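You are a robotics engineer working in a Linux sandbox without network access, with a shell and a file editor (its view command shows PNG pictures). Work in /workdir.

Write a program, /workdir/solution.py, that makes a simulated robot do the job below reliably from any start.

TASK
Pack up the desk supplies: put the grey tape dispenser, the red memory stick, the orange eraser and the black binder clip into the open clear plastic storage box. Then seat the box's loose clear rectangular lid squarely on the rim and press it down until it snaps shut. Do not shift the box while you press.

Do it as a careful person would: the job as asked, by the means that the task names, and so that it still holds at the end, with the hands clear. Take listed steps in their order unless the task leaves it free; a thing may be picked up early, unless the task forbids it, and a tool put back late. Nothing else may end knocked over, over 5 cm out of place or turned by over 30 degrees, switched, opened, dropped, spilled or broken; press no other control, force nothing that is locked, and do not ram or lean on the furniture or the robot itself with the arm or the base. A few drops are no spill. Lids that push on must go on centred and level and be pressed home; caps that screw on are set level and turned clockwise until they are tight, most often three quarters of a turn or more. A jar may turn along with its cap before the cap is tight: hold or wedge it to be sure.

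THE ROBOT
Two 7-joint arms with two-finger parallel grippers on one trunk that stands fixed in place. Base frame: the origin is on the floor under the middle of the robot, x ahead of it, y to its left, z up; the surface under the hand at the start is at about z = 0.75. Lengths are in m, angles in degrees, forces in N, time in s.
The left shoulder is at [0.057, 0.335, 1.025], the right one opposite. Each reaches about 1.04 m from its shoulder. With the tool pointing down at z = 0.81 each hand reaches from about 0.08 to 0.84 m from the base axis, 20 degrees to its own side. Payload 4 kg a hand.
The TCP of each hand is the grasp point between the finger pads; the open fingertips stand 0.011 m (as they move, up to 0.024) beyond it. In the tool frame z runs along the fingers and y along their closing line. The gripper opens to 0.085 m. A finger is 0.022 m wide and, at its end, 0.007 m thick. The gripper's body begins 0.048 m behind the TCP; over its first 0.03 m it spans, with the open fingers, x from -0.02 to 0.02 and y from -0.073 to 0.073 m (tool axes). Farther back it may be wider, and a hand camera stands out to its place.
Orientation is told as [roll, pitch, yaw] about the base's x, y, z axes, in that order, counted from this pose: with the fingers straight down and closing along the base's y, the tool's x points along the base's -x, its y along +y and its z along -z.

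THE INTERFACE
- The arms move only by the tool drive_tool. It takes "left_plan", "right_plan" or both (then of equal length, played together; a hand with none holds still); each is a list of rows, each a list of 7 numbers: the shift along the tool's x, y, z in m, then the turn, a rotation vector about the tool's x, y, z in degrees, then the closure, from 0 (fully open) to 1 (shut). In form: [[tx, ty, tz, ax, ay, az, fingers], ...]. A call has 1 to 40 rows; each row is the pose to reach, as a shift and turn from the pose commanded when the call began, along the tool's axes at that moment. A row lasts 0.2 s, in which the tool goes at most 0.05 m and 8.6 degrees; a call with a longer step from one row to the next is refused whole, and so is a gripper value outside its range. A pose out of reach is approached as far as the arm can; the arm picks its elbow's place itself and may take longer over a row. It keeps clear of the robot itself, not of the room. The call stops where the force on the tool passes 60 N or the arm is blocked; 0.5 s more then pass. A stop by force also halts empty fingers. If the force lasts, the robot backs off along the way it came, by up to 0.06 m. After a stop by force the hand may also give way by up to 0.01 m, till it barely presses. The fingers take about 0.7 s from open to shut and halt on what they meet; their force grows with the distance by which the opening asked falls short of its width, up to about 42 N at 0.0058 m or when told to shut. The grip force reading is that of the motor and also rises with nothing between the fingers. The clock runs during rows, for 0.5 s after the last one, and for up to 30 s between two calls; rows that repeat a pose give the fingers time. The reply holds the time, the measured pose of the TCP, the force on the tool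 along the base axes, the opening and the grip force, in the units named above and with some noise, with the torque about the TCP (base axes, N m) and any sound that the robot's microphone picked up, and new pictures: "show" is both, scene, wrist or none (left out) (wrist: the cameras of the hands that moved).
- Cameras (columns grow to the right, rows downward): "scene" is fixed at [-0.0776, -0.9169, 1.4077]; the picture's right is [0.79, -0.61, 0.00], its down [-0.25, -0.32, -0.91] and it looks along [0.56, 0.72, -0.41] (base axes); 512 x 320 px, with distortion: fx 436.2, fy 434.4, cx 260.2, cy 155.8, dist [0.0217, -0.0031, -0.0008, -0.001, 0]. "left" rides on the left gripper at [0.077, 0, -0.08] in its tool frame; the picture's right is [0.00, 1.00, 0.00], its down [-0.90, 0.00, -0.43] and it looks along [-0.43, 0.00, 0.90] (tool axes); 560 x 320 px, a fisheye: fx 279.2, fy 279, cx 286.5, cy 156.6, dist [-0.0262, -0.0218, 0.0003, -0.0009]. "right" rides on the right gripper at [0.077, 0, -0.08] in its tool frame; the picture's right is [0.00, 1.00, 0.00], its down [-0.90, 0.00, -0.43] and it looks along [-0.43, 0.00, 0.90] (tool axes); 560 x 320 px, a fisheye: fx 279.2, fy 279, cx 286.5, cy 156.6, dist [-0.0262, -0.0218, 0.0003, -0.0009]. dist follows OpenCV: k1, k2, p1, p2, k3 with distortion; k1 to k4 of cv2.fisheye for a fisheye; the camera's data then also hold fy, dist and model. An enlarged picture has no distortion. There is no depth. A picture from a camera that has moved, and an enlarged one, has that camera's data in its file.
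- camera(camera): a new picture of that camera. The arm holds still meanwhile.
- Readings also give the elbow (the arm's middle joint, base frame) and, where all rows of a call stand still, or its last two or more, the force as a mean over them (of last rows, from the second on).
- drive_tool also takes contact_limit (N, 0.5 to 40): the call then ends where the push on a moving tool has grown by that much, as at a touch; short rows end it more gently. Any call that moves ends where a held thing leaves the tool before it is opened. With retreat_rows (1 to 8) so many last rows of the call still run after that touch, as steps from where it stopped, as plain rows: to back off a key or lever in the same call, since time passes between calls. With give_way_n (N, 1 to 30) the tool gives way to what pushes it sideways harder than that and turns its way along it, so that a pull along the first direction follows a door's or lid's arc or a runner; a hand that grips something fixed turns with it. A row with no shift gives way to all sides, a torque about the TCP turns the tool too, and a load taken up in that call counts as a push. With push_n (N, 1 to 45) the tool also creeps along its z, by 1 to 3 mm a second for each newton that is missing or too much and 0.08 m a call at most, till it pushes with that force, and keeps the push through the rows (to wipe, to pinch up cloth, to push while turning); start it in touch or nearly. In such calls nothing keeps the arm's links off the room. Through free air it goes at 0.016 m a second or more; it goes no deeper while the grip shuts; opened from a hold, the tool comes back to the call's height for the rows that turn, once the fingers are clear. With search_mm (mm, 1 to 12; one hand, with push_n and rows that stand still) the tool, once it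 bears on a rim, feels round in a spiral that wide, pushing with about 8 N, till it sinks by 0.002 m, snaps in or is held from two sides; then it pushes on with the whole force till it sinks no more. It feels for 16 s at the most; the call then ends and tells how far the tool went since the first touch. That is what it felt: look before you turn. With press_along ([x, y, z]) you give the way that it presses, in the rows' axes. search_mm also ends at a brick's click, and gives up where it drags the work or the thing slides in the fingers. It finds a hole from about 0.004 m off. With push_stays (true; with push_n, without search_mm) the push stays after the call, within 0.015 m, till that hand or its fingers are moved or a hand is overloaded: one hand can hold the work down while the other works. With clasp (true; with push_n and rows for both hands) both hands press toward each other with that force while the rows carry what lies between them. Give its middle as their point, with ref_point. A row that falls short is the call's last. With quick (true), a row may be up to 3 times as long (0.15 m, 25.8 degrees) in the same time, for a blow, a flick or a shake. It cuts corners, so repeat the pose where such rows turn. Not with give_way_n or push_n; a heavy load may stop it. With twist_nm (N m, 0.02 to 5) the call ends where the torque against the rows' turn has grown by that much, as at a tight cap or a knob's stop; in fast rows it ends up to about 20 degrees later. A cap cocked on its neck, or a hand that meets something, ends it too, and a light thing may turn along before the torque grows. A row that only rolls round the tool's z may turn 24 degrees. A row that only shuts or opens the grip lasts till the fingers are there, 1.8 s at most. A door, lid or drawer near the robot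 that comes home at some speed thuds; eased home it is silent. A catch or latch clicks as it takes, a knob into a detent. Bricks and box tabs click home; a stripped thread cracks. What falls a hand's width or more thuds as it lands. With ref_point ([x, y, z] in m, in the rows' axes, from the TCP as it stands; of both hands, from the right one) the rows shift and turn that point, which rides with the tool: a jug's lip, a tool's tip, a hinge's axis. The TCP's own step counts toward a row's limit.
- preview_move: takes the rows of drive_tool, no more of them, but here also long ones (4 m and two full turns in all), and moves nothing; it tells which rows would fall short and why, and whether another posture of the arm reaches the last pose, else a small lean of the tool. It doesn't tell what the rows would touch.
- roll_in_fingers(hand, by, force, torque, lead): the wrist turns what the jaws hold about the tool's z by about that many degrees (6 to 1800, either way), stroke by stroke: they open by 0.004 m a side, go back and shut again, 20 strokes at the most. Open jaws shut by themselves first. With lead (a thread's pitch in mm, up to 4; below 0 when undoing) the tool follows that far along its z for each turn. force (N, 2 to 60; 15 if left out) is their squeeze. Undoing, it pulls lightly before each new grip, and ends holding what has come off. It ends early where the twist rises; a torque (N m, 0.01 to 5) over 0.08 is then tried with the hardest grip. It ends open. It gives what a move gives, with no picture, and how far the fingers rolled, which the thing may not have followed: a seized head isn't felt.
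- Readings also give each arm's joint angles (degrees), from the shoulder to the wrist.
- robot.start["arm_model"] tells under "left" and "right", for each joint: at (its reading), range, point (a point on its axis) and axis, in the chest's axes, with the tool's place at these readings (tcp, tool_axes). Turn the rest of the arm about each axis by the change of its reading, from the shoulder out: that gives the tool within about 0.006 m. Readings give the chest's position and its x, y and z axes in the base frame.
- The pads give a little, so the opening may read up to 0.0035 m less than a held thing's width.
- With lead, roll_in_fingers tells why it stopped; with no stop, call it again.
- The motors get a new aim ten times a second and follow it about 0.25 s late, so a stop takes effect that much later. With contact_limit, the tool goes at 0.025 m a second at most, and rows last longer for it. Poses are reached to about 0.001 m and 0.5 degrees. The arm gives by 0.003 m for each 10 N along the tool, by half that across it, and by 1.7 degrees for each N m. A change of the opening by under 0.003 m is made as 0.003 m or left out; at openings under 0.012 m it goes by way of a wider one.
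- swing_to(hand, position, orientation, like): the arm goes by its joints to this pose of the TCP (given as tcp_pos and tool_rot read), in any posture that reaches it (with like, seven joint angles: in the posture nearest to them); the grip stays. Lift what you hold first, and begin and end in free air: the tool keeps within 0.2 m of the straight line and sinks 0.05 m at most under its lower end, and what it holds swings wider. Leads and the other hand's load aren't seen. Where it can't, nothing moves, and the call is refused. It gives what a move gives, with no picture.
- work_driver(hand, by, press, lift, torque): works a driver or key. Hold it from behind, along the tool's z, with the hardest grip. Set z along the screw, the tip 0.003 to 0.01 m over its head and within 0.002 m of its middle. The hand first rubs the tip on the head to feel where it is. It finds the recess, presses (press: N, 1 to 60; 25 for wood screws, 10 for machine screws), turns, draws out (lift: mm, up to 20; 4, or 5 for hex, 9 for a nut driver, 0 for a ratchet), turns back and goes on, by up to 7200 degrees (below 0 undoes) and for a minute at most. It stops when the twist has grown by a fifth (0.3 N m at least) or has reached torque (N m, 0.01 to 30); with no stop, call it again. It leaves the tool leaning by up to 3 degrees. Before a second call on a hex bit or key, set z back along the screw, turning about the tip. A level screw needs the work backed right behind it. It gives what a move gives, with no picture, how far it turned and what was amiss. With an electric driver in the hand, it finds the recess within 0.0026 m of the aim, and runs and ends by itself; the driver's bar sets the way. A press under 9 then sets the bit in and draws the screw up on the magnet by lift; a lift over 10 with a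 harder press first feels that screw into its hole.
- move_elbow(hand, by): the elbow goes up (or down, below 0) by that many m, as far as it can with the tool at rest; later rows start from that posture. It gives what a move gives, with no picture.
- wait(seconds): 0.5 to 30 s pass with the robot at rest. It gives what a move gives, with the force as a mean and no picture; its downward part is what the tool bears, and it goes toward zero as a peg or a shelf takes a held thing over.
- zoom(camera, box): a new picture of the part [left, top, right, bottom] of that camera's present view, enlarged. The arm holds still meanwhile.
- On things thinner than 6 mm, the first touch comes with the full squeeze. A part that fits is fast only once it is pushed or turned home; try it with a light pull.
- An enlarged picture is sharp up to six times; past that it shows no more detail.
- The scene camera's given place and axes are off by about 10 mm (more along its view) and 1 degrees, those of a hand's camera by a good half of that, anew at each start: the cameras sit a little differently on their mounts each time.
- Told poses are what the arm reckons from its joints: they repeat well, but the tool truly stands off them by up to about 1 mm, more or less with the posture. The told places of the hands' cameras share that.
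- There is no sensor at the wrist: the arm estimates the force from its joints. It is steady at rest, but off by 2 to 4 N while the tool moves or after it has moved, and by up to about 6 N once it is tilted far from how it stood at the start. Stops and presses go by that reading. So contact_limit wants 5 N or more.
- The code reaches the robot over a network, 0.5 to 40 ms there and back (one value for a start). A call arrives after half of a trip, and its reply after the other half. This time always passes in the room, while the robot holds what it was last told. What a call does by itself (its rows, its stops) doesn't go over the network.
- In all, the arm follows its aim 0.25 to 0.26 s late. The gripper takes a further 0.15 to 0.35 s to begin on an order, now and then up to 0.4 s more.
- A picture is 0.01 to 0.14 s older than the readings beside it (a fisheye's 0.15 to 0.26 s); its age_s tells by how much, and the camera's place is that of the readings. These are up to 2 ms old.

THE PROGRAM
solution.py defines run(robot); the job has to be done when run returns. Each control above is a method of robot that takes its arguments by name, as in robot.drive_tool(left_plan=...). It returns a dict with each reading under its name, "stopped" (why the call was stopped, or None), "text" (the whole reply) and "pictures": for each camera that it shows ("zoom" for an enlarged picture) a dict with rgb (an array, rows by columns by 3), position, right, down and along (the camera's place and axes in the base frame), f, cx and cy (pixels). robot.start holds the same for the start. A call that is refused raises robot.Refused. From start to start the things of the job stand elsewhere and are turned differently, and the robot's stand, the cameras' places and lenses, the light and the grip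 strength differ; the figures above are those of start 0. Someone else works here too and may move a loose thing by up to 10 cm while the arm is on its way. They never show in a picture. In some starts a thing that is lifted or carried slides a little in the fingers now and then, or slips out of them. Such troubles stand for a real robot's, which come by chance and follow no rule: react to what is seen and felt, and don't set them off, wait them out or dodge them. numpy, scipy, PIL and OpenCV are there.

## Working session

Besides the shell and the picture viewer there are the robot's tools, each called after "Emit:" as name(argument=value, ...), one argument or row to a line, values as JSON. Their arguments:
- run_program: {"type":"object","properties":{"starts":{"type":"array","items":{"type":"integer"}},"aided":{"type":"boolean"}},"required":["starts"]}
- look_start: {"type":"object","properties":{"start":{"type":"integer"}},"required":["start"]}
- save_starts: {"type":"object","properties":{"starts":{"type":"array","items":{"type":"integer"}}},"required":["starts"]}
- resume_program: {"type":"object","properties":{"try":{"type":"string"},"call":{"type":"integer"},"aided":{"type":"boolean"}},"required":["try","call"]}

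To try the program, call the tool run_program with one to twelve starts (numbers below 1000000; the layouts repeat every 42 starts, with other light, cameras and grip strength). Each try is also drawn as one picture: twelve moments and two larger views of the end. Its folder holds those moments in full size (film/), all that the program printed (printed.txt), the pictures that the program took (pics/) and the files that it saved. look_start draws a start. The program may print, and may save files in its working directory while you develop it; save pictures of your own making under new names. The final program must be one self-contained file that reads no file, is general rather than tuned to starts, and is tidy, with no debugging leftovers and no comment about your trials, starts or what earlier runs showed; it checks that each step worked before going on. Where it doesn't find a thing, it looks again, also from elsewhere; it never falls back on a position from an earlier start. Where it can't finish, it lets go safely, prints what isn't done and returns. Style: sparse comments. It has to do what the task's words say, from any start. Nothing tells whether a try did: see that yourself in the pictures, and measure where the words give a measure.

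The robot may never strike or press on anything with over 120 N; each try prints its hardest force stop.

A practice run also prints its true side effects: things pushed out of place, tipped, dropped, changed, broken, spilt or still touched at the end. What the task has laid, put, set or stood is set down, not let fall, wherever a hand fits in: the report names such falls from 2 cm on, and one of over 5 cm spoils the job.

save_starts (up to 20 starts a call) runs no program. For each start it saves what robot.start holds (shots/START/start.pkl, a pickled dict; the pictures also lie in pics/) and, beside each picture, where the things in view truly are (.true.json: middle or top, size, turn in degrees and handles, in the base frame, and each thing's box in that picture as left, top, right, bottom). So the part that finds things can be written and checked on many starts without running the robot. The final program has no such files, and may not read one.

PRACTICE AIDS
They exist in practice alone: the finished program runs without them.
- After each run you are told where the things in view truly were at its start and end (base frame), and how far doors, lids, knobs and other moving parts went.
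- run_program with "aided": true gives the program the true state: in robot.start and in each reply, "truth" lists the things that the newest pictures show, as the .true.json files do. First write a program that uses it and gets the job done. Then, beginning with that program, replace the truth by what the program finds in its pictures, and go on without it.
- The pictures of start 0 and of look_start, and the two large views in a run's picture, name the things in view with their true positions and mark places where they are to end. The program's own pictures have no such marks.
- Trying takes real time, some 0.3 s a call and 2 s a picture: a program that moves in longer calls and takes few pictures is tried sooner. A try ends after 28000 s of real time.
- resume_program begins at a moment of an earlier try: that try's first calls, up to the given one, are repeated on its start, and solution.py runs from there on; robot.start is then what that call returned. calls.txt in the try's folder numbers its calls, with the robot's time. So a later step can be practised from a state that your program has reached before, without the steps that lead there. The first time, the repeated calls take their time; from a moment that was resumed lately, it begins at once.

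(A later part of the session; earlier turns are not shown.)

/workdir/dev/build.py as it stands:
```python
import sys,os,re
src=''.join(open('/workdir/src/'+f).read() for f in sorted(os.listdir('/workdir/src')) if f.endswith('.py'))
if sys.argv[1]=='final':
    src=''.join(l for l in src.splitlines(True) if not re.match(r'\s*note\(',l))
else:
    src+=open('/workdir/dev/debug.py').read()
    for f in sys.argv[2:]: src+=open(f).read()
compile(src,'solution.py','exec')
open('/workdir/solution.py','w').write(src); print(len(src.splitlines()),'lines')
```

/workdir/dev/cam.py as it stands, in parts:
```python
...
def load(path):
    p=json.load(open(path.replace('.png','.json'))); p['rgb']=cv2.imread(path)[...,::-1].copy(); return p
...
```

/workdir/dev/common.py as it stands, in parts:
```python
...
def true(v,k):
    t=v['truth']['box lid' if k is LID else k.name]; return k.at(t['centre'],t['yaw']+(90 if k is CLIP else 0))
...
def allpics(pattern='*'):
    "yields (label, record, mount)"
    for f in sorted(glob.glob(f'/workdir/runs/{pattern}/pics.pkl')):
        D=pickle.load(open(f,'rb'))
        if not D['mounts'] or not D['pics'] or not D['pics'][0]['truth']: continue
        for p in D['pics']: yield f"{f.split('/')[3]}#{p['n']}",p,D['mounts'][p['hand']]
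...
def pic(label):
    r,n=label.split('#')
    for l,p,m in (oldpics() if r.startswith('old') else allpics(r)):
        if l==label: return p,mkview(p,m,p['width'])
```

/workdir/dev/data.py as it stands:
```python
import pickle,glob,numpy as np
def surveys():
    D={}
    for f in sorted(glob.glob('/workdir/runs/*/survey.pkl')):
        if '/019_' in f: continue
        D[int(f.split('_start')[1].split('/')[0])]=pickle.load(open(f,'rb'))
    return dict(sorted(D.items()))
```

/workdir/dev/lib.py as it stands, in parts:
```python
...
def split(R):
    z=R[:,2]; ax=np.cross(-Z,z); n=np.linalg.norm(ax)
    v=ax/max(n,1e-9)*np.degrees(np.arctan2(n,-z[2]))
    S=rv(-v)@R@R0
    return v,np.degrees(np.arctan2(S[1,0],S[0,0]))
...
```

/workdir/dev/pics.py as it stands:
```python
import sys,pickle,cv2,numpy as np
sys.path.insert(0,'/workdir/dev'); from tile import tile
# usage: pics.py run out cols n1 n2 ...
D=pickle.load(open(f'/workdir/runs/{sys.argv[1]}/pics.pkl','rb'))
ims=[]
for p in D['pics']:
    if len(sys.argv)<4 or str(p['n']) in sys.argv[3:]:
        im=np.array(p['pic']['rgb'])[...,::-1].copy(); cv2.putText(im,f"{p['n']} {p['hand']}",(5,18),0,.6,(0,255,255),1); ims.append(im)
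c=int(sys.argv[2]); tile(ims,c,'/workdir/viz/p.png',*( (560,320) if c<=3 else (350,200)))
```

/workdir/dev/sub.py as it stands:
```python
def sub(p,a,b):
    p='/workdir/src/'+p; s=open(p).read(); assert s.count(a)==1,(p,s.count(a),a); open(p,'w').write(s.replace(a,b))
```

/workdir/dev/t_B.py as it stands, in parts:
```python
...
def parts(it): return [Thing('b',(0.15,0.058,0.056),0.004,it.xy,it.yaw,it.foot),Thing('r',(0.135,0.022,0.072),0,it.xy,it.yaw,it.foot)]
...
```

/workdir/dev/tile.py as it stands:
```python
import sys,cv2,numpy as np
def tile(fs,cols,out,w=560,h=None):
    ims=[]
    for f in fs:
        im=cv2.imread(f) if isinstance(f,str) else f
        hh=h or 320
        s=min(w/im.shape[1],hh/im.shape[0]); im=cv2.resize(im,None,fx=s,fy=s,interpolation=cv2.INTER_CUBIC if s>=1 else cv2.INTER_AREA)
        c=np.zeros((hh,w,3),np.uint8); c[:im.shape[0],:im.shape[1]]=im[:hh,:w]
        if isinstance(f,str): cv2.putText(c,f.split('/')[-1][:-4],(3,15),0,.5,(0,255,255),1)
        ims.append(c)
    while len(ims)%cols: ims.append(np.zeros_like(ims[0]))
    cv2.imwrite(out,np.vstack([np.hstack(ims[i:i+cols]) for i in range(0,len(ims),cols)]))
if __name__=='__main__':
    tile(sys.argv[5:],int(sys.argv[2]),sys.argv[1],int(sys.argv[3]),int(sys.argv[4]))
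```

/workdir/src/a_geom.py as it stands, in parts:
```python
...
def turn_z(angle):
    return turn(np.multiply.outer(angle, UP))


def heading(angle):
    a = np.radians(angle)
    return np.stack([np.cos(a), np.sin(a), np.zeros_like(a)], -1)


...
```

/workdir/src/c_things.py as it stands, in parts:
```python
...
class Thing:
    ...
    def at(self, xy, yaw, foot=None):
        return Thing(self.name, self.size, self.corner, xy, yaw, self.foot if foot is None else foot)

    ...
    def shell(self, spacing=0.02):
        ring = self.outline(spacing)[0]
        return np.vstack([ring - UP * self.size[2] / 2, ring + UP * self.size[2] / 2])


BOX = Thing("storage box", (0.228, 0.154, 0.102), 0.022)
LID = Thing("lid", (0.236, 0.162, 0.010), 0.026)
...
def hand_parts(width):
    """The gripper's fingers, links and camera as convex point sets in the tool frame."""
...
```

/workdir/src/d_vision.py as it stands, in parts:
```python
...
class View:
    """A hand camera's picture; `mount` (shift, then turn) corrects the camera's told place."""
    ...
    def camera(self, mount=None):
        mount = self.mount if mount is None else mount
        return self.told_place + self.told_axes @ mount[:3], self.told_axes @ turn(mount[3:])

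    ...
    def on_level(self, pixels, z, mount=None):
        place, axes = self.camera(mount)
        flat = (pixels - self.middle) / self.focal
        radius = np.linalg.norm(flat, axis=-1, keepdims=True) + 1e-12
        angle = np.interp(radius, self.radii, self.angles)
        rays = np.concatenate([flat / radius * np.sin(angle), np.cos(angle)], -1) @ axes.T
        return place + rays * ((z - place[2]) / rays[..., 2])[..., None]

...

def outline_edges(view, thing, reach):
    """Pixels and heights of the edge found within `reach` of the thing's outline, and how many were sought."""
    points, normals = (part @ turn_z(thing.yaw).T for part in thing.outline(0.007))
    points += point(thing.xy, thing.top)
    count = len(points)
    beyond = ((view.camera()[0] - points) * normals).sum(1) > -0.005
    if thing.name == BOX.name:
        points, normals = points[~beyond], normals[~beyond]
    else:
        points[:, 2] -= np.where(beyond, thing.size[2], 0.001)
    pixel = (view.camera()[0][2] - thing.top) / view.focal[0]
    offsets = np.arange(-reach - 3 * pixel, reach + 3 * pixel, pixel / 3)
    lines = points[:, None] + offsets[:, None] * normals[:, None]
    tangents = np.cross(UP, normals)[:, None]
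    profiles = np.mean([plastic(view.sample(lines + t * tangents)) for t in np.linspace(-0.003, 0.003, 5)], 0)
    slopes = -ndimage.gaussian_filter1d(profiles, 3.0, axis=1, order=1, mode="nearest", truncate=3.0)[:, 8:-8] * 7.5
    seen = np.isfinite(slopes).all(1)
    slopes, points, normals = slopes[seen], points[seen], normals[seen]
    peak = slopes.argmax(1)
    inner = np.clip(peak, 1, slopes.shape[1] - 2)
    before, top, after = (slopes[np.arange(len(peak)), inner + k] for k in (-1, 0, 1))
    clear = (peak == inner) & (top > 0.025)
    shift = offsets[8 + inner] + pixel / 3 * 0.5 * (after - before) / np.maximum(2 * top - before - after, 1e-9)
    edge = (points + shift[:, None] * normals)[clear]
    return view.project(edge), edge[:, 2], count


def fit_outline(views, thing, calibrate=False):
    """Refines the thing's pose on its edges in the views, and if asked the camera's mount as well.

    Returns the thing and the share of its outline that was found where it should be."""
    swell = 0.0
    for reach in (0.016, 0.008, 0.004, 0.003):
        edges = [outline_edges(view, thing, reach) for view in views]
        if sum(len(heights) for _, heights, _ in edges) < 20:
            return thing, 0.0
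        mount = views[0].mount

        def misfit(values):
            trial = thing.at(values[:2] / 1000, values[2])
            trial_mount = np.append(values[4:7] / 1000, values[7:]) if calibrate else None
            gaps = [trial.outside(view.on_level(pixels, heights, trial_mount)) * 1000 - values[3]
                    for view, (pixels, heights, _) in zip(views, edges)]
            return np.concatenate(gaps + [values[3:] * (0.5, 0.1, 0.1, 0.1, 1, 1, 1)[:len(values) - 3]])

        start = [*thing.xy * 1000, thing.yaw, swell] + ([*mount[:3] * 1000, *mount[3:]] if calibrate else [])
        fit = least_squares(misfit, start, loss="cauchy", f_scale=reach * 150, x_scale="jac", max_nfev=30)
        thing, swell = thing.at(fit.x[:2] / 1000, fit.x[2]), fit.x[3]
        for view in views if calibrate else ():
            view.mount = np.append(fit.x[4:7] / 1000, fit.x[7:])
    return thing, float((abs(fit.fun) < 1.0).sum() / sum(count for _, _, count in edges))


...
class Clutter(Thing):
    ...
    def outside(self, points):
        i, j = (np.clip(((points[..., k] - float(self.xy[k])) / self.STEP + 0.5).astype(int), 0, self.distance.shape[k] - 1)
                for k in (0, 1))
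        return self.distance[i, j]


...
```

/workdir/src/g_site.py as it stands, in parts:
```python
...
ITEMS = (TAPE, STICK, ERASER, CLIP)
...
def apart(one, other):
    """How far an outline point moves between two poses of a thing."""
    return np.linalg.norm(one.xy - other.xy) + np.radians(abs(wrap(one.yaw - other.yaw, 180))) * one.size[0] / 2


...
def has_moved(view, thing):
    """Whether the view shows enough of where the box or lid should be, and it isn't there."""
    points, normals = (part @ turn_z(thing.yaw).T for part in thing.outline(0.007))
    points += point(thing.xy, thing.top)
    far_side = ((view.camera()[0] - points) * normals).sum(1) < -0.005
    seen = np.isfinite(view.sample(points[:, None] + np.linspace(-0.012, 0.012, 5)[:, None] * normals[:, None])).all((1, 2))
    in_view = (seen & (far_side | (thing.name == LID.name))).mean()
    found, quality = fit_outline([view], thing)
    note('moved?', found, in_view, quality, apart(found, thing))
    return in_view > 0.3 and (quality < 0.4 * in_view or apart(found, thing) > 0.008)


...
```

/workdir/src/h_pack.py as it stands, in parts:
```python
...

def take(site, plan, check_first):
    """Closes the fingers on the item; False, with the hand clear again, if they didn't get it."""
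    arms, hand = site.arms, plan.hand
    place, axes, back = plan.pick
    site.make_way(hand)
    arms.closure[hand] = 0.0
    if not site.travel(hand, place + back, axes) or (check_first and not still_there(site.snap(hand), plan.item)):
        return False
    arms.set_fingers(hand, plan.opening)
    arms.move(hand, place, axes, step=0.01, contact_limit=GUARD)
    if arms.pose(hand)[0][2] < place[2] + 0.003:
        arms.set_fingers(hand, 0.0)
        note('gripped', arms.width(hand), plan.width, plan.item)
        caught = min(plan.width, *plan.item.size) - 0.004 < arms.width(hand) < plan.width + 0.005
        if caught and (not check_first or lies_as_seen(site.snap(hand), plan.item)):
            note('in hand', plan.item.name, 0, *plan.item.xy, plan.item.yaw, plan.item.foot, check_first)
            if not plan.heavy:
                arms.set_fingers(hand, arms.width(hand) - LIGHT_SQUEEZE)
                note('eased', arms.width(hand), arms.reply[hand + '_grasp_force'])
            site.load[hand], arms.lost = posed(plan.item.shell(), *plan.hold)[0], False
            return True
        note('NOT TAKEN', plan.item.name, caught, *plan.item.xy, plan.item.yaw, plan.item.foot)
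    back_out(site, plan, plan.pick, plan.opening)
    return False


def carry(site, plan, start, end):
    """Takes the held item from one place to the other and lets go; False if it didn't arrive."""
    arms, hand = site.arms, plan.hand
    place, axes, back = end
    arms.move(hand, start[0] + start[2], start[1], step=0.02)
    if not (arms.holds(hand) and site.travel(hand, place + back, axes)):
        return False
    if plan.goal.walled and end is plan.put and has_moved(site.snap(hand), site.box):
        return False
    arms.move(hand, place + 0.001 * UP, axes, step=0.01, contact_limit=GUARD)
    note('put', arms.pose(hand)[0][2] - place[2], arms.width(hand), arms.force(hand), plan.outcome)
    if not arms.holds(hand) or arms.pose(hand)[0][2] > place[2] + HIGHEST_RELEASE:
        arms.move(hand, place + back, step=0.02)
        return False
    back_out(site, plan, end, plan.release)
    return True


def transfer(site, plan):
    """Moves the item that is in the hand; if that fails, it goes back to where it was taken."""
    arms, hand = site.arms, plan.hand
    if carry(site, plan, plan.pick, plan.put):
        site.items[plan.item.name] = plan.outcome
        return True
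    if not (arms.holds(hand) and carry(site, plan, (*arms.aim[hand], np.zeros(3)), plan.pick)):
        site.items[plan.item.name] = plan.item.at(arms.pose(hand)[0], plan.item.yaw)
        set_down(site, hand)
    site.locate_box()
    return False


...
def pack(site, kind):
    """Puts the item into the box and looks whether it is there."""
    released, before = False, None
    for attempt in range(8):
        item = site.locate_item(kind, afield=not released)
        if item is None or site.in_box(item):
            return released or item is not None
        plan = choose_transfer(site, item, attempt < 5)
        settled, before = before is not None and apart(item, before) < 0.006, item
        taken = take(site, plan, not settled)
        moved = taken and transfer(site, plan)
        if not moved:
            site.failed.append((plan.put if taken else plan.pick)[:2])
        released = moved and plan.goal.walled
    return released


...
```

```bash
cd /workdir; cat dev/moved.py; OMP_NUM_THREADS=1 python dev/moved.py 2>&1 | tail -50
```

```text
import re,glob,sys,numpy as np
for f in sorted(glob.glob('/workdir/runs/0[2-9]*/log.txt')):
    L=open(f).read().split('\n')
    for i,l in enumerate(L):
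        m=re.search(r'gripped (\S+) \S+ <(\S+).*err (\S+),(\S+),(\S+)>',l)
        if m and float(m[1])<0.002: print(f.split('/')[3],'missed',l[:110])
        if re.search(r'pre-grasp\s*$',l): print(f.split('/')[3],l[:60], '|', L[i-1][:60])
        m=re.search(r'moved\? <(\S+) .*> (\S+) (\S+) (\S+)',l)
        if m and float(m[2])>0.3 and (float(m[3])<0.4*float(m[2]) or float(m[4])>0.008): print(f.split('/')[3],l[:110])
022_start0 missed #51 t115 gripped 0.0000 0.0220 <eraser 0.587,-0.008,79 err 38.9,58.9,8.4>
022_start1 #82 t155 pre-grasp | #80 t150 plan eraser right True 0.0162 0.0118 [0.76 11.4 -0.
022_start1 #86 t162 pre-grasp | #84 t158 plan eraser right True 0.0159 0.0120 [0.57 19.1 0.1
022_start1 #90 t170 pre-grasp | #88 t166 plan eraser right True 0.0163 0.0118 [0.85 10.3 0.4
022_start1 #94 t177 pre-grasp | #92 t173 plan eraser right True 0.0163 0.0118 [0.85 10.3 0.4
022_start1 #98 t185 pre-grasp | #96 t181 plan eraser right True 0.0161 0.0119 [1 23 -0.07 0 
022_start1 #102 t193 pre-grasp | #100 t188 plan eraser right True 0.0163 0.0119 [0.85 14.6 -0
022_start1 #106 t200 pre-grasp | #104 t196 plan eraser right True 0.0158 0.0120 [0.7 8.39 1.4
022_start1 #110 t208 pre-grasp | #108 t204 plan eraser right True 0.0156 0.0120 [0.72 10.5 1.
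022_start2 missed #35 t74 gripped 0.0000 0.0320 <binder 0.693,0.224,-8 err -2.9,63.9,-16.7>
023_start4 missed #102 t246 gripped 0.0000 0.0320 <binder 0.595,0.229,-147 err -8.1,47.4,34.8>
025_start1 missed #98 t213 gripped 0.0000 0.0320 <binder 0.731,0.126,-122 err -5.4,-49.3,-10.5>
025_start3 missed #76 t160 gripped 0.0000 0.0190 <memory 0.590,0.340,-53 err 61.0,10.7,-0.9>
025_start8 missed #94 t229 gripped 0.0000 0.0190 <memory 0.542,-0.085,-179 err 70.8,-12.0,0.5>
035_start10 missed #113 t245 gripped 0.0000 0.0620 <eraser 0.798,-0.257,179 err -34.9,-4.2,-1.5>
035_start10 #135 t295 moved? <storag 0.821,-0.125,-2 err 1.2,0.3,-0.2> 0.4057 0.6226 0.0100
035_start10 #169 t367 moved? <storag 0.821,-0.129,-1 err -0.1,-9.9,0.7> 0.5849 0.3019 0.0098
035_start10 #188 t411 moved? <storag 0.822,-0.129,-1 err 0.9,-10.4,0.9> 0.5849 0.0000 0.0119
035_start10 #207 t456 moved? <storag 0.820,-0.127,1 err -1.4,-7.8,3.3> 0.4151 0.0000 0.0137
035_start11 #68 t140 moved? <storag 0.791,-0.104,15 err -2.5,-1.9,0.0> 0.4340 0.0000 0.0035
035_start4 missed #82 t174 gripped 0.0000 0.0220 <eraser 0.556,-0.079,114 err 22.5,-48.8,0.4>
035_start7 missed #63 t141 gripped 0.0000 0.0190 <memory 0.606,0.284,-27 err 36.0,91.6,-22.2>
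035_start9 #68 t138 moved? <storag 0.828,-0.099,25 err -1.4,-0.1,0.6> 0.3019 0.0000 0.0026
036_start13 missed #65 t152 gripped 0.0000 0.0190 <memory 0.702,0.355,109 err -3.6,-78.8,2.7>
036_start15 missed #110 t246 gripped 0.0000 0.0320 <binder 0.649,0.378,93 err 40.7,-79.5,18.5>
036_start16 missed #63 t145 gripped 0.0000 0.0190 <memory 0.677,0.223,164 err 80.2,-38.3,3.2>
037_start19 missed #82 t191 gripped 0.0000 0.0220 <eraser 0.506,-0.061,42 err -63.1,40.8,-2.4>
037_start21 missed #124 t273 gripped 0.0000 0.0320 <binder 0.525,0.377,-35 err -4.1,-64.1,5.8>
037_start24 #67 t140 moved? <storag 0.769,-0.097,172 err -4.7,-5.0,-0.3> 0.3396 0.0000 0.0093
037_start25 missed #63 t140 gripped 0.0000 0.0190 <memory 0.755,0.158,90 err 50.1,38.9,-10.0>
038_start43 missed #63 t137 gripped 0.0000 0.0190 <memory 0.697,0.230,-164 err 51.1,51.1,5.5>
038_start45 missed #50 t122 gripped 0.0000 0.0190 <memory 0.589,0.339,-53 err -50.0,18.7,-7.0>
038_start47 missed #101 t249 gripped 0.0000 0.0320 <binder 0.643,0.130,-47 err 55.0,41.9,-8.5>
038_start49 missed #83 t205 gripped 0.0000 0.0220 <eraser 0.700,-0.399,-83 err -26.3,-75.7,3.7>
038_start50 #84 t198 moved? <storag 0.831,-0.088,86 err 1.1,-1.8,0.3> 0.3396 0.0000 0.0000
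038_start50 #132 t307 moved? <lid 0.815,0.224,90 err -4.6,3.6,-0.2> 0.4364 0.0000 0.0073
038_start52 missed #34 t72 gripped 0.0000 0.0580 <tape d 0.603,-0.413,-111 err -83.8,13.7,5.0>
039_start54 missed #90 t212 gripped 0.0000 0.0220 <eraser 0.642,-0.225,-171 err 10.2,-53.4,0.2>
039_start55 missed #65 t166 gripped 0.0000 0.0190 <memory 0.701,0.356,109 err 31.9,50.9,16.6>
039_start64 #103 t239 moved? <storag 0.784,-0.089,6 err -1.1,0.4,0.3> 0.3113 0.0000 0.0000
039_start65 #94 t217 pre-grasp | #92 t210 plan binder clip left 0 0.0134 0.0091 [0.91 6.4 -3.
042_start32 missed #34 t70 gripped 0.0000 0.0580 <tape d 0.729,-0.436,35 err 22.0,-95.4,-2.0>
042_start41 #68 t145 moved? <storag 0.836,-0.111,42 err -3.6,-0.5,-0.1> 0.4340 0.0000 0.0041
043_start72 missed #66 t140 gripped 0.0000 0.0190 <memory 0.615,0.058,-177 err 78.9,39.9,9.4>
046_start69 missed #99 t230 gripped 0.0000 0.0220 <eraser 0.608,-0.253,81 err -37.6,55.1,-0.9>
046_start70 #89 t185 moved? <storag 0.711,-0.121,23 err 0.1,0.9,0.6> 0.3774 0.0000 0.0030
046_start70 #106 t229 moved? <storag 0.711,-0.121,22 err -0.1,0.7,-0.2> 0.4528 0.0000 0.0017
046_start70 #123 t272 moved? <storag 0.713,-0.123,22 err 1.9,-1.2,0.0> 0.5189 0.0000 0.0017
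046_start70 #159 t353 moved? <storag 0.713,-0.121,22 err 2.0,1.5,0.1> 0.4717 0.0000 0.0027
```

```bash
cd /workdir; python dev/pics.py 046_start70 2 89 106 123 159 2>&1 | tail -1; grep "moved?\|plan " runs/046_start70/log.txt | cut -c1-150
```

```text
#29 t58 plan tape dispenser right 0 0.0163 0.0063 [0.28 -2.11 -1.07 0 0 -0.11 0 -0.05 0.37 0.12 0.81 -0.02]
#38 t79 moved? <storag 0.711,-0.122,22 err 0.4,-0.3,-0.1> 0.1132 0.0000 0.0000
#59 t125 plan memory stick right 0 0.0148 0.0106 [1 12.1 0.26 0 0.56 0.29 -0.16 -103 -5.9 -18.5 0.19 -0.03]
#70 t148 moved? <storag 0.712,-0.123,22 err 1.1,-1.5,-0.1> 0.2642 0.0000 0.0000
#79 t165 plan eraser right 0 0.0158 0.0080 [0.14 1.66 -0.03 0 0 -0.04 -0.2 -90.3 5.12 -8.84 0.89 -0.02]
#89 t185 moved? <storag 0.711,-0.121,23 err 0.1,0.9,0.6> 0.3774 0.0000 0.0030
#98 t204 plan eraser right 0 0.0144 0.0080 [0.35 4.13 -0.01 0 0.48 0.06 -0.2 89.4 2.72 -9.67 0.67 -0.01]
#106 t229 moved? <storag 0.711,-0.121,22 err -0.1,0.7,-0.2> 0.4528 0.0000 0.0017
#115 t252 plan eraser right 0 0.0137 0.0081 [0.87 0.89 -0.06 -0.01 0.78 -0.08 -0.2 -90 1.97 -2.64 0.33 -0.02]
#123 t272 moved? <storag 0.713,-0.123,22 err 1.9,-1.2,0.0> 0.5189 0.0000 0.0017
#132 t289 plan eraser right 0 0.0137 0.0077 [1 20.5 0 -0.02 0.01 -0.07 -0.2 90.1 -3.14 -3.76 0 -0.01]
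#140 t311 moved? <storag 0.710,-0.119,22 err -0.5,3.2,-0.1> 0.2358 0.0000 0.0046
#148 t330 plan binder clip right 0 0.0121 0.0087 [0.26 20.4 -0.22 -0.02 0.04 -0.23 -0.19 90.3 -26.3 -3.69 0.89 0]
#159 t353 moved? <storag 0.713,-0.121,22 err 2.0,1.5,0.1> 0.4717 0.0000 0.0027
#169 t374 plan binder clip right 0 0.0117 0.0066 [0 2.96 0.04 -0.02 0.1 0.17 -0.23 -86.4 12.1 -23.8 0.4 -0]
#178 t398 moved? <storag 0.710,-0.123,22 err -1.0,-0.5,0.1> 0.2830 0.0000 0.0018
#188 t419 lid plan 0.0024 ([0.774 0.2] 89.93 0.7500 None)
#190 t423 moved? <lid 0.821,0.172,90 err 0.9,1.5,-0.0> 0.7636 0.7636 0.0008
#201 t446 lid plan 0.0080 ([0.649 0.2] 240 0.7500 ((0 0.2360 0.0000 0) {'left': np.float64(24.0), 'right': np.float64(30.0)}))
#204 t456 moved? <lid 0.774,0.201,90 err -0.1,1.1,0.1> 0.3636 0.3636 0.0014
#218 t493 lid plan 0.0202 ([0.711 -0.122] 22.02 0.8460 ((90 0.1620 0.0000 180) {'left': np.float64(24.0), 'right': np.float64(30.0)}))
#221 t503 moved? <lid 0.649,0.200,60 err 0.9,-0.2,-0.1> 0.5182 0.5182 0.0024
```

View /workdir/viz/p.png

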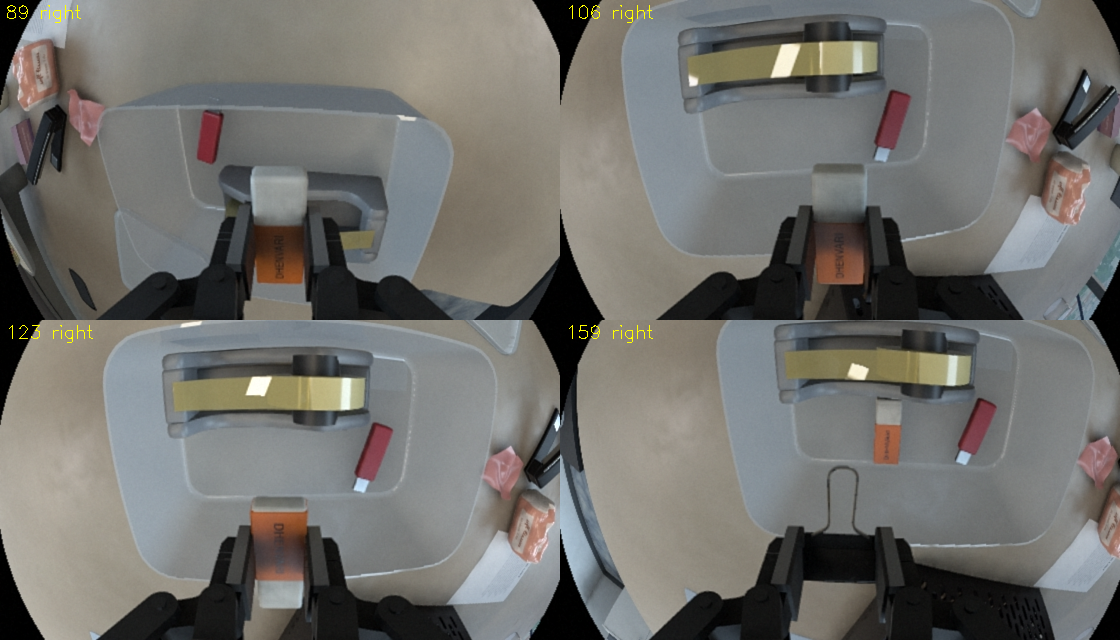

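```bash
cd /workdir; cat > dev/hm.py <<'E'
exec(open('/workdir/dev/common.py').read())
np.set_printoptions(linewidth=220,precision=1,suppress=True)
for n in (89,106,123,159):
    p,v=pic(f'046_start70#{n}'); b=true(p,BOX)
    print(n,v.camera()[0][2]-b.top)
    for reach in (0.016,0.008,0.004,0.003):
        px,h,c=outline_edges(v,b,reach)
        print(reach,len(h),c,b.outside(v.on_level(px,h))*1000 if len(h) else '')
E
OMP_NUM_THREADS=1 python dev/hm.py
```

```text
89 0.13189894780279776
0.016 32 106 [ 3.   3.   3.   3.   3.   3.   3.   3.   3.   2.7  2.2  1.7  1.9  2.3  3.1 14.3  4.1  4.5  4.7  4.5  4.6  4.8  4.7  4.7  4.8  5.  10.8 15.5  4.   3.7  3.9  3.9]
0.008 31 106 [3.  3.  3.  3.  3.  3.  3.  3.  3.  2.7 2.2 1.7 1.9 2.3 3.1 3.6 4.1 4.5 4.7 4.5 4.5 4.8 4.7 4.7 4.8 5.  4.2 4.  3.7 3.9 3.9]
0.004 20 106 [2.9 3.  3.  3.  3.  3.  3.  3.  3.  3.  2.7 2.2 1.7 1.9 2.3 3.1 3.6 3.7 3.9 3.9]
0.003 15 106 [2.9 3.  3.  3.  3.  3.  3.  3.  3.  3.  2.7 2.2 1.7 1.9 2.3]
106 0.1362993974341391
0.016 41 106 [ 3.   3.1  3.   3.1  3.   3.   3.   3.1  3.   3.1  3.1  3.1  3.   3.2  2.9  2.6  2.4  2.1 -2.2 -3.3  3.4  2.8  2.9  2.6  2.8  2.9  2.9  3.2  3.2  6.2  8.2 10.3  3.6  3.6  3.4  3.6  3.4  3.6  3.4  2.9  2.6]
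0.008 44 106 [ 3.   3.   3.1  3.   3.1  3.   3.   3.   3.1  3.   3.1  3.1  3.1  3.   3.2  2.9  2.5  2.4  2.1  1.9 -2.2 -3.3  3.4  2.7  2.9  2.8  2.9  2.6  2.8  2.9  2.9  3.2  3.2  6.2  3.6  3.6  3.4  3.6  3.4  3.6  3.4  2.9  2.6
  2.3]
0.004 48 106 [ 3.   3.   3.   3.1  3.   3.1  3.   3.   3.   3.1  3.   3.1  3.1  3.1  3.   3.2  2.9  2.5  2.4  2.1  1.9 -2.2 -3.3  3.4  2.7  2.7  2.9  2.8  2.9  2.6  2.8  2.9  2.9  3.2  3.2  3.8  3.5  3.8  3.6  3.6  3.4  3.6  3.4
  3.6  3.4  2.9  2.6  2.3]
0.003 17 106 [ 2.5  2.4  2.1  1.9 -2.2  2.7  2.7  2.9  2.8  2.9  2.6  2.8  2.9  2.9  2.6  2.3  1.8]
123 0.13422184783185276
0.016 49 106 [  2.    2.2   2.2   2.2   2.2   2.3   2.2   2.3   2.3   2.3   2.3   2.3   2.3   2.4   2.4   2.3   2.3   2.    2.1  -5.6 -14.3   4.    3.7   4.1   4.4   4.8   4.6   5.2   5.    5.    5.    6.   13.1   5.1   4.9   5.4
   5.2   5.    4.8   5.2   5.    5.    4.1   3.4   2.6   1.8   1.1   1.3   1.5]
0.008 57 106 [ 1.9  2.2  2.2  2.2  2.2  2.3  2.2  2.3  2.3  2.3  2.3  2.3  2.3  2.4  2.4  2.3  2.3  2.   2.1 -5.6 -4.2  3.7  4.   4.   3.7  4.1  4.4  4.8  4.6  5.2  5.   5.   5.   6.   6.   5.1  4.9  5.4  5.2  5.   4.8  5.2  5.
  5.   4.1  3.4  2.6  1.8  1.6  1.5  1.6  1.5  1.5  1.1  1.1  1.3  1.5]
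0.004 38 106 [2.  2.2 2.2 2.2 2.2 2.3 2.2 2.3 2.3 2.3 2.3 2.3 2.3 2.4 2.4 2.3 2.3 2.  2.1 3.6 3.7 3.7 3.4 2.6 1.8 1.6 1.5 1.6 1.5 1.5 1.5 1.5 1.5 1.3 1.1 1.1 1.3 1.5]
0.003 36 106 [2.  2.2 2.2 2.2 2.2 2.3 2.2 2.3 2.3 2.3 2.3 2.3 2.3 2.4 2.4 2.3 2.3 2.  2.1 2.6 1.8 1.6 1.5 1.6 1.5 1.5 1.5 1.5 1.5 1.6 1.5 1.3 1.1 1.1 1.3 1.5]
159 0.14221334042182987
0.016 46 106 [ 1.2  1.4  1.4  1.4  1.3  1.4  1.4  1.3  1.3  1.3  1.3  1.3  1.3  1.1  1.2  1.1  1.   0.9  1.  -5.7 -5.3 -5.6 -6.  -5.9 -6.4  2.9  3.   3.   3.   3.1  3.   3.1  2.9  2.9  2.9  3.1  3.5  4.2  4.8  5.3  6.6  6.4  6.2
  9.  11.5  0.8]
0.008 47 106 [ 1.2  1.4  1.4  1.4  1.3  1.4  1.4  1.3  1.3  1.3  1.3  1.3  1.3  1.1  1.2  1.1  1.   0.9  1.  -5.7 -5.3 -5.6 -6.  -5.9 -6.4  3.   2.9  3.   3.   3.   3.1  3.   3.1  2.9  2.9  2.9  3.1  3.5  4.3  4.8  5.3  6.5  6.4
  6.2  5.8  6.1  0.8]
0.004 35 106 [1.2 1.4 1.4 1.4 1.3 1.4 1.4 1.3 1.3 1.3 1.3 1.3 1.2 1.1 1.2 1.1 1.  0.9 1.  1.6 3.  2.9 3.  3.  3.  3.1 3.  3.1 2.9 2.9 2.9 3.1 3.5 0.8 0.8]
0.003 35 106 [ 1.2  1.4  1.4  1.4  1.3  1.4  1.4  1.3  1.3  1.3  1.3  1.3  1.3  1.1  1.2  1.1  1.   0.9  1.  -2.9  0.8 -1.1  1.6  1.   3.   2.9  3.   3.   3.   3.   2.9  2.9  2.9  0.8  0.8]
```

```bash
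cd /workdir; cat > dev/hm2.py <<'E'
exec(open('/workdir/dev/common.py').read())
import re
rng=np.random.default_rng(0)
last=[None]
def note(*a,**k): last[0]=a
fa=n=det=nd=0
for f in sorted(glob.glob('/workdir/runs/0[34]*/log.txt')):
    if f.split('/')[3]<'037': continue
    D=pickle.load(open(f.replace('log.txt','pics.pkl'),'rb')); P={p['n']:p for p in D['pics']}
    for m in re.finditer(r'#(\d+) t\d+ moved\? <(\S+) ',open(f).read()):
        p=P[int(m[1])]
        if not p['truth']: continue
        k=BOX if m[2]=='storag' else LID
        try: b=true(p,k)
        except KeyError: continue
        place,R=p['pose']; parts=hand_parts(p['width'])
        for it in ITEMS:
            t=p['truth'].get(it.name)
            if t and t['centre'][2]>0.85: parts.append((it.shell()@turn_z(true(p,it).yaw).T*1.05+t['centre']-place)@R)
        v=View(p['pic'],D['mounts'][p['hand']],[q@R.T+place for q in parts])
        n+=1
        if has_moved(v,b): fa+=1; print('false',f.split('/')[3],m[1],m[2],np.round(last[0][2:],3))
        nd+=1; det+=has_moved(v,b.at(b.xy+rng.uniform(0.035,0.1)*heading(rng.uniform(0,360))[:2],b.yaw+rng.uniform(-15,15)))
print(fa,n,det,nd)
E
OMP_NUM_THREADS=1 python dev/hm2.py
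cat > /tmp/e1.py <<'E'
from sub import sub
sub('d_vision.py','''def outline_edges(view, thing, reach):
    """Pixels and heights of the edge found within `reach` of the thing's outline, and how many were sought."""
''','''def outline_edges(view, thing, swell, reach):
    """Pixels and heights of the edge found within `reach` of the swollen outline, and how many were sought."""
''')
sub('d_vision.py','offsets = np.arange(-reach','offsets = swell + np.arange(-reach')
sub('d_vision.py','outline_edges(view, thing, reach) for','outline_edges(view, thing, swell / 1000, reach) for')
E
PYTHONPATH=dev python /tmp/e1.py; OMP_NUM_THREADS=1 python dev/hm2.py
```

```text
false 037_start24 67 storag [0.349 0.    0.007]
false 038_start48 86 storag [0.387 0.    0.002]
false 038_start50 84 storag [0.358 0.    0.   ]
false 038_start50 132 lid [0.436 0.    0.006]
false 039_start61 162 lid [0.527 0.291 0.008]
false 039_start64 103 storag [0.321 0.    0.   ]
false 042_start41 68 storag [0.434 0.    0.004]
false 046_start70 89 storag [0.377 0.    0.002]
false 046_start70 106 storag [0.462 0.    0.001]
false 046_start70 123 storag [0.509 0.    0.002]
false 046_start70 159 storag [0.481 0.    0.003]
11 363 198 363
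false 038_start48 86 storag [0.387 0.    0.002]
false 038_start50 84 storag [0.358 0.    0.   ]
false 039_start61 162 lid [0.527 0.291 0.008]
false 039_start64 103 storag [0.321 0.    0.   ]
4 363 198 363
```

```bash
cd /workdir; cat > /tmp/e1.py <<'E'
from sub import sub
sub('g_site.py','apart(found, thing) > 0.008)','apart(found, thing) > 0.012)')
sub('h_pack.py','def take(site, plan, check_first):','def take(site, plan, wary):')
sub('h_pack.py','or (check_first and not still_there','or (wary and not still_there')
sub('h_pack.py','(not check_first or lies','(not wary or lies')
sub('h_pack.py','plan.item.foot, check_first)','plan.item.foot, wary)')
sub('h_pack.py','def carry(site, plan, start, end):','def carry(site, plan, start, end, watch_box=False):')
sub('h_pack.py','if plan.goal.walled and end is plan.put and has_moved','if watch_box and has_moved')
sub('h_pack.py','def transfer(site, plan):','def transfer(site, plan, wary):')
sub('h_pack.py','if carry(site, plan, plan.pick, plan.put):','if carry(site, plan, plan.pick, plan.put, wary and plan.goal.walled):')
sub('h_pack.py','''        settled, before = before is not None and apart(item, before) < 0.006, item
        taken = take(site, plan, not settled)
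        moved = taken and transfer(site, plan)
''','''        wary, before = before is None or apart(item, before) > 0.006, item
        taken = take(site, plan, wary)
        moved = taken and transfer(site, plan, wary)
''')
sub('h_pack.py','''    """Puts the item into the box and looks whether it is there."""''','''    """Puts the item into the box and looks whether it is there.

    The glances on the way can be dazzled, so they are left out once two close looks have agreed."""''')
E
PYTHONPATH=dev python /tmp/e1.py; python dev/build.py dev; sed -n 68,160p src/h_pack.py
```

```text
1707 lines
    return any(apart(seen, item) < 0.012 for seen, _ in found)


def back_out(site, plan, poses, opening):
    place, axes, back = poses
    site.arms.set_fingers(plan.hand, opening)
    site.load[plan.hand] = EMPTY
    site.arms.move(plan.hand, place + back, axes, step=0.02)


def take(site, plan, wary):
    """Closes the fingers on the item; False, with the hand clear again, if they didn't get it."""
    arms, hand = site.arms, plan.hand
    place, axes, back = plan.pick
    site.make_way(hand)
    arms.closure[hand] = 0.0
    if not site.travel(hand, place + back, axes) or (wary and not still_there(site.snap(hand), plan.item)):
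        return False
    arms.set_fingers(hand, plan.opening)
    arms.move(hand, place, axes, step=0.01, contact_limit=GUARD)
    if arms.pose(hand)[0][2] < place[2] + 0.003:
        arms.set_fingers(hand, 0.0)
        note('gripped', arms.width(hand), plan.width, plan.item)
        caught = min(plan.width, *plan.item.size) - 0.004 < arms.width(hand) < plan.width + 0.005
        if caught and (not wary or lies_as_seen(site.snap(hand), plan.item)):
            note('in hand', plan.item.name, 0, *plan.item.xy, plan.item.yaw, plan.item.foot, wary)
            if not plan.heavy:
                arms.set_fingers(hand, arms.width(hand) - LIGHT_SQUEEZE)
                note('eased', arms.width(hand), arms.reply[hand + '_grasp_force'])
            site.load[hand], arms.lost = posed(plan.item.shell(), *plan.hold)[0], False
            return True
        note('NOT TAKEN', plan.item.name, caught, *plan.item.xy, plan.item.yaw, plan.item.foot)
    back_out(site, plan, plan.pick, plan.opening)
    return False


def carry(site, plan, start, end, watch_box=False):
    """Takes the held item from one place to the other and lets go; False if it didn't arrive."""
    arms, hand = site.arms, plan.hand
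    place, axes, back = end
    arms.move(hand, start[0] + start[2], start[1], step=0.02)
    if not (arms.holds(hand) and site.travel(hand, place + back, axes)):
        return False
    if watch_box and has_moved(site.snap(hand), site.box):
        return False
    arms.move(hand, place + 0.001 * UP, axes, step=0.01, contact_limit=GUARD)
    note('put', arms.pose(hand)[0][2] - place[2], arms.width(hand), arms.force(hand), plan.outcome)
    if not arms.holds(hand) or arms.pose(hand)[0][2] > place[2] + HIGHEST_RELEASE:
        arms.move(hand, place + back, step=0.02)
        return False
    back_out(site, plan, end, plan.release)
    return True


def transfer(site, plan, wary):
    """Moves the item that is in the hand; if that fails, it goes back to where it was taken."""
    arms, hand = site.arms, plan.hand
    if carry(site, plan, plan.pick, plan.put, wary and plan.goal.walled):
        site.items[plan.item.name] = plan.outcome
        return True
    if not (arms.holds(hand) and carry(site, plan, (*arms.aim[hand], np.zeros(3)), plan.pick)):
        site.items[plan.item.name] = plan.item.at(arms.pose(hand)[0], plan.item.yaw)
        set_down(site, hand)
    site.locate_box()
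    return False


def set_down(site, hand):
    """Lowers whatever the hand still holds onto what lies under it, and opens."""
    arms, place = site.arms, site.arms.pose(hand)[0]
    if arms.holds(hand):
        arms.move(hand, point(place, DESK + 0.02), step=0.01, contact_limit=GUARD)
        arms.set_fingers(hand, arms.width(hand) + 0.01)
        arms.move(hand, place, step=0.02)
    site.load[hand] = EMPTY


def pack(site, kind):
    """Puts the item into the box and looks whether it is there.

    The glances on the way can be dazzled, so they are left out once two close looks have agreed."""
    released, before = False, None
    for attempt in range(8):
        item = site.locate_item(kind, afield=not released)
        if item is None or site.in_box(item):
            return released or item is not None
        plan = choose_transfer(site, item, attempt < 5)
        wary, before = before is None or apart(item, before) > 0.006, item
        taken = take(site, plan, wary)
        moved = taken and transfer(site, plan, wary)
        if not moved:
            site.failed.append((plan.put if taken else plan.pick)[:2])
        released = moved and plan.goal.walled
```

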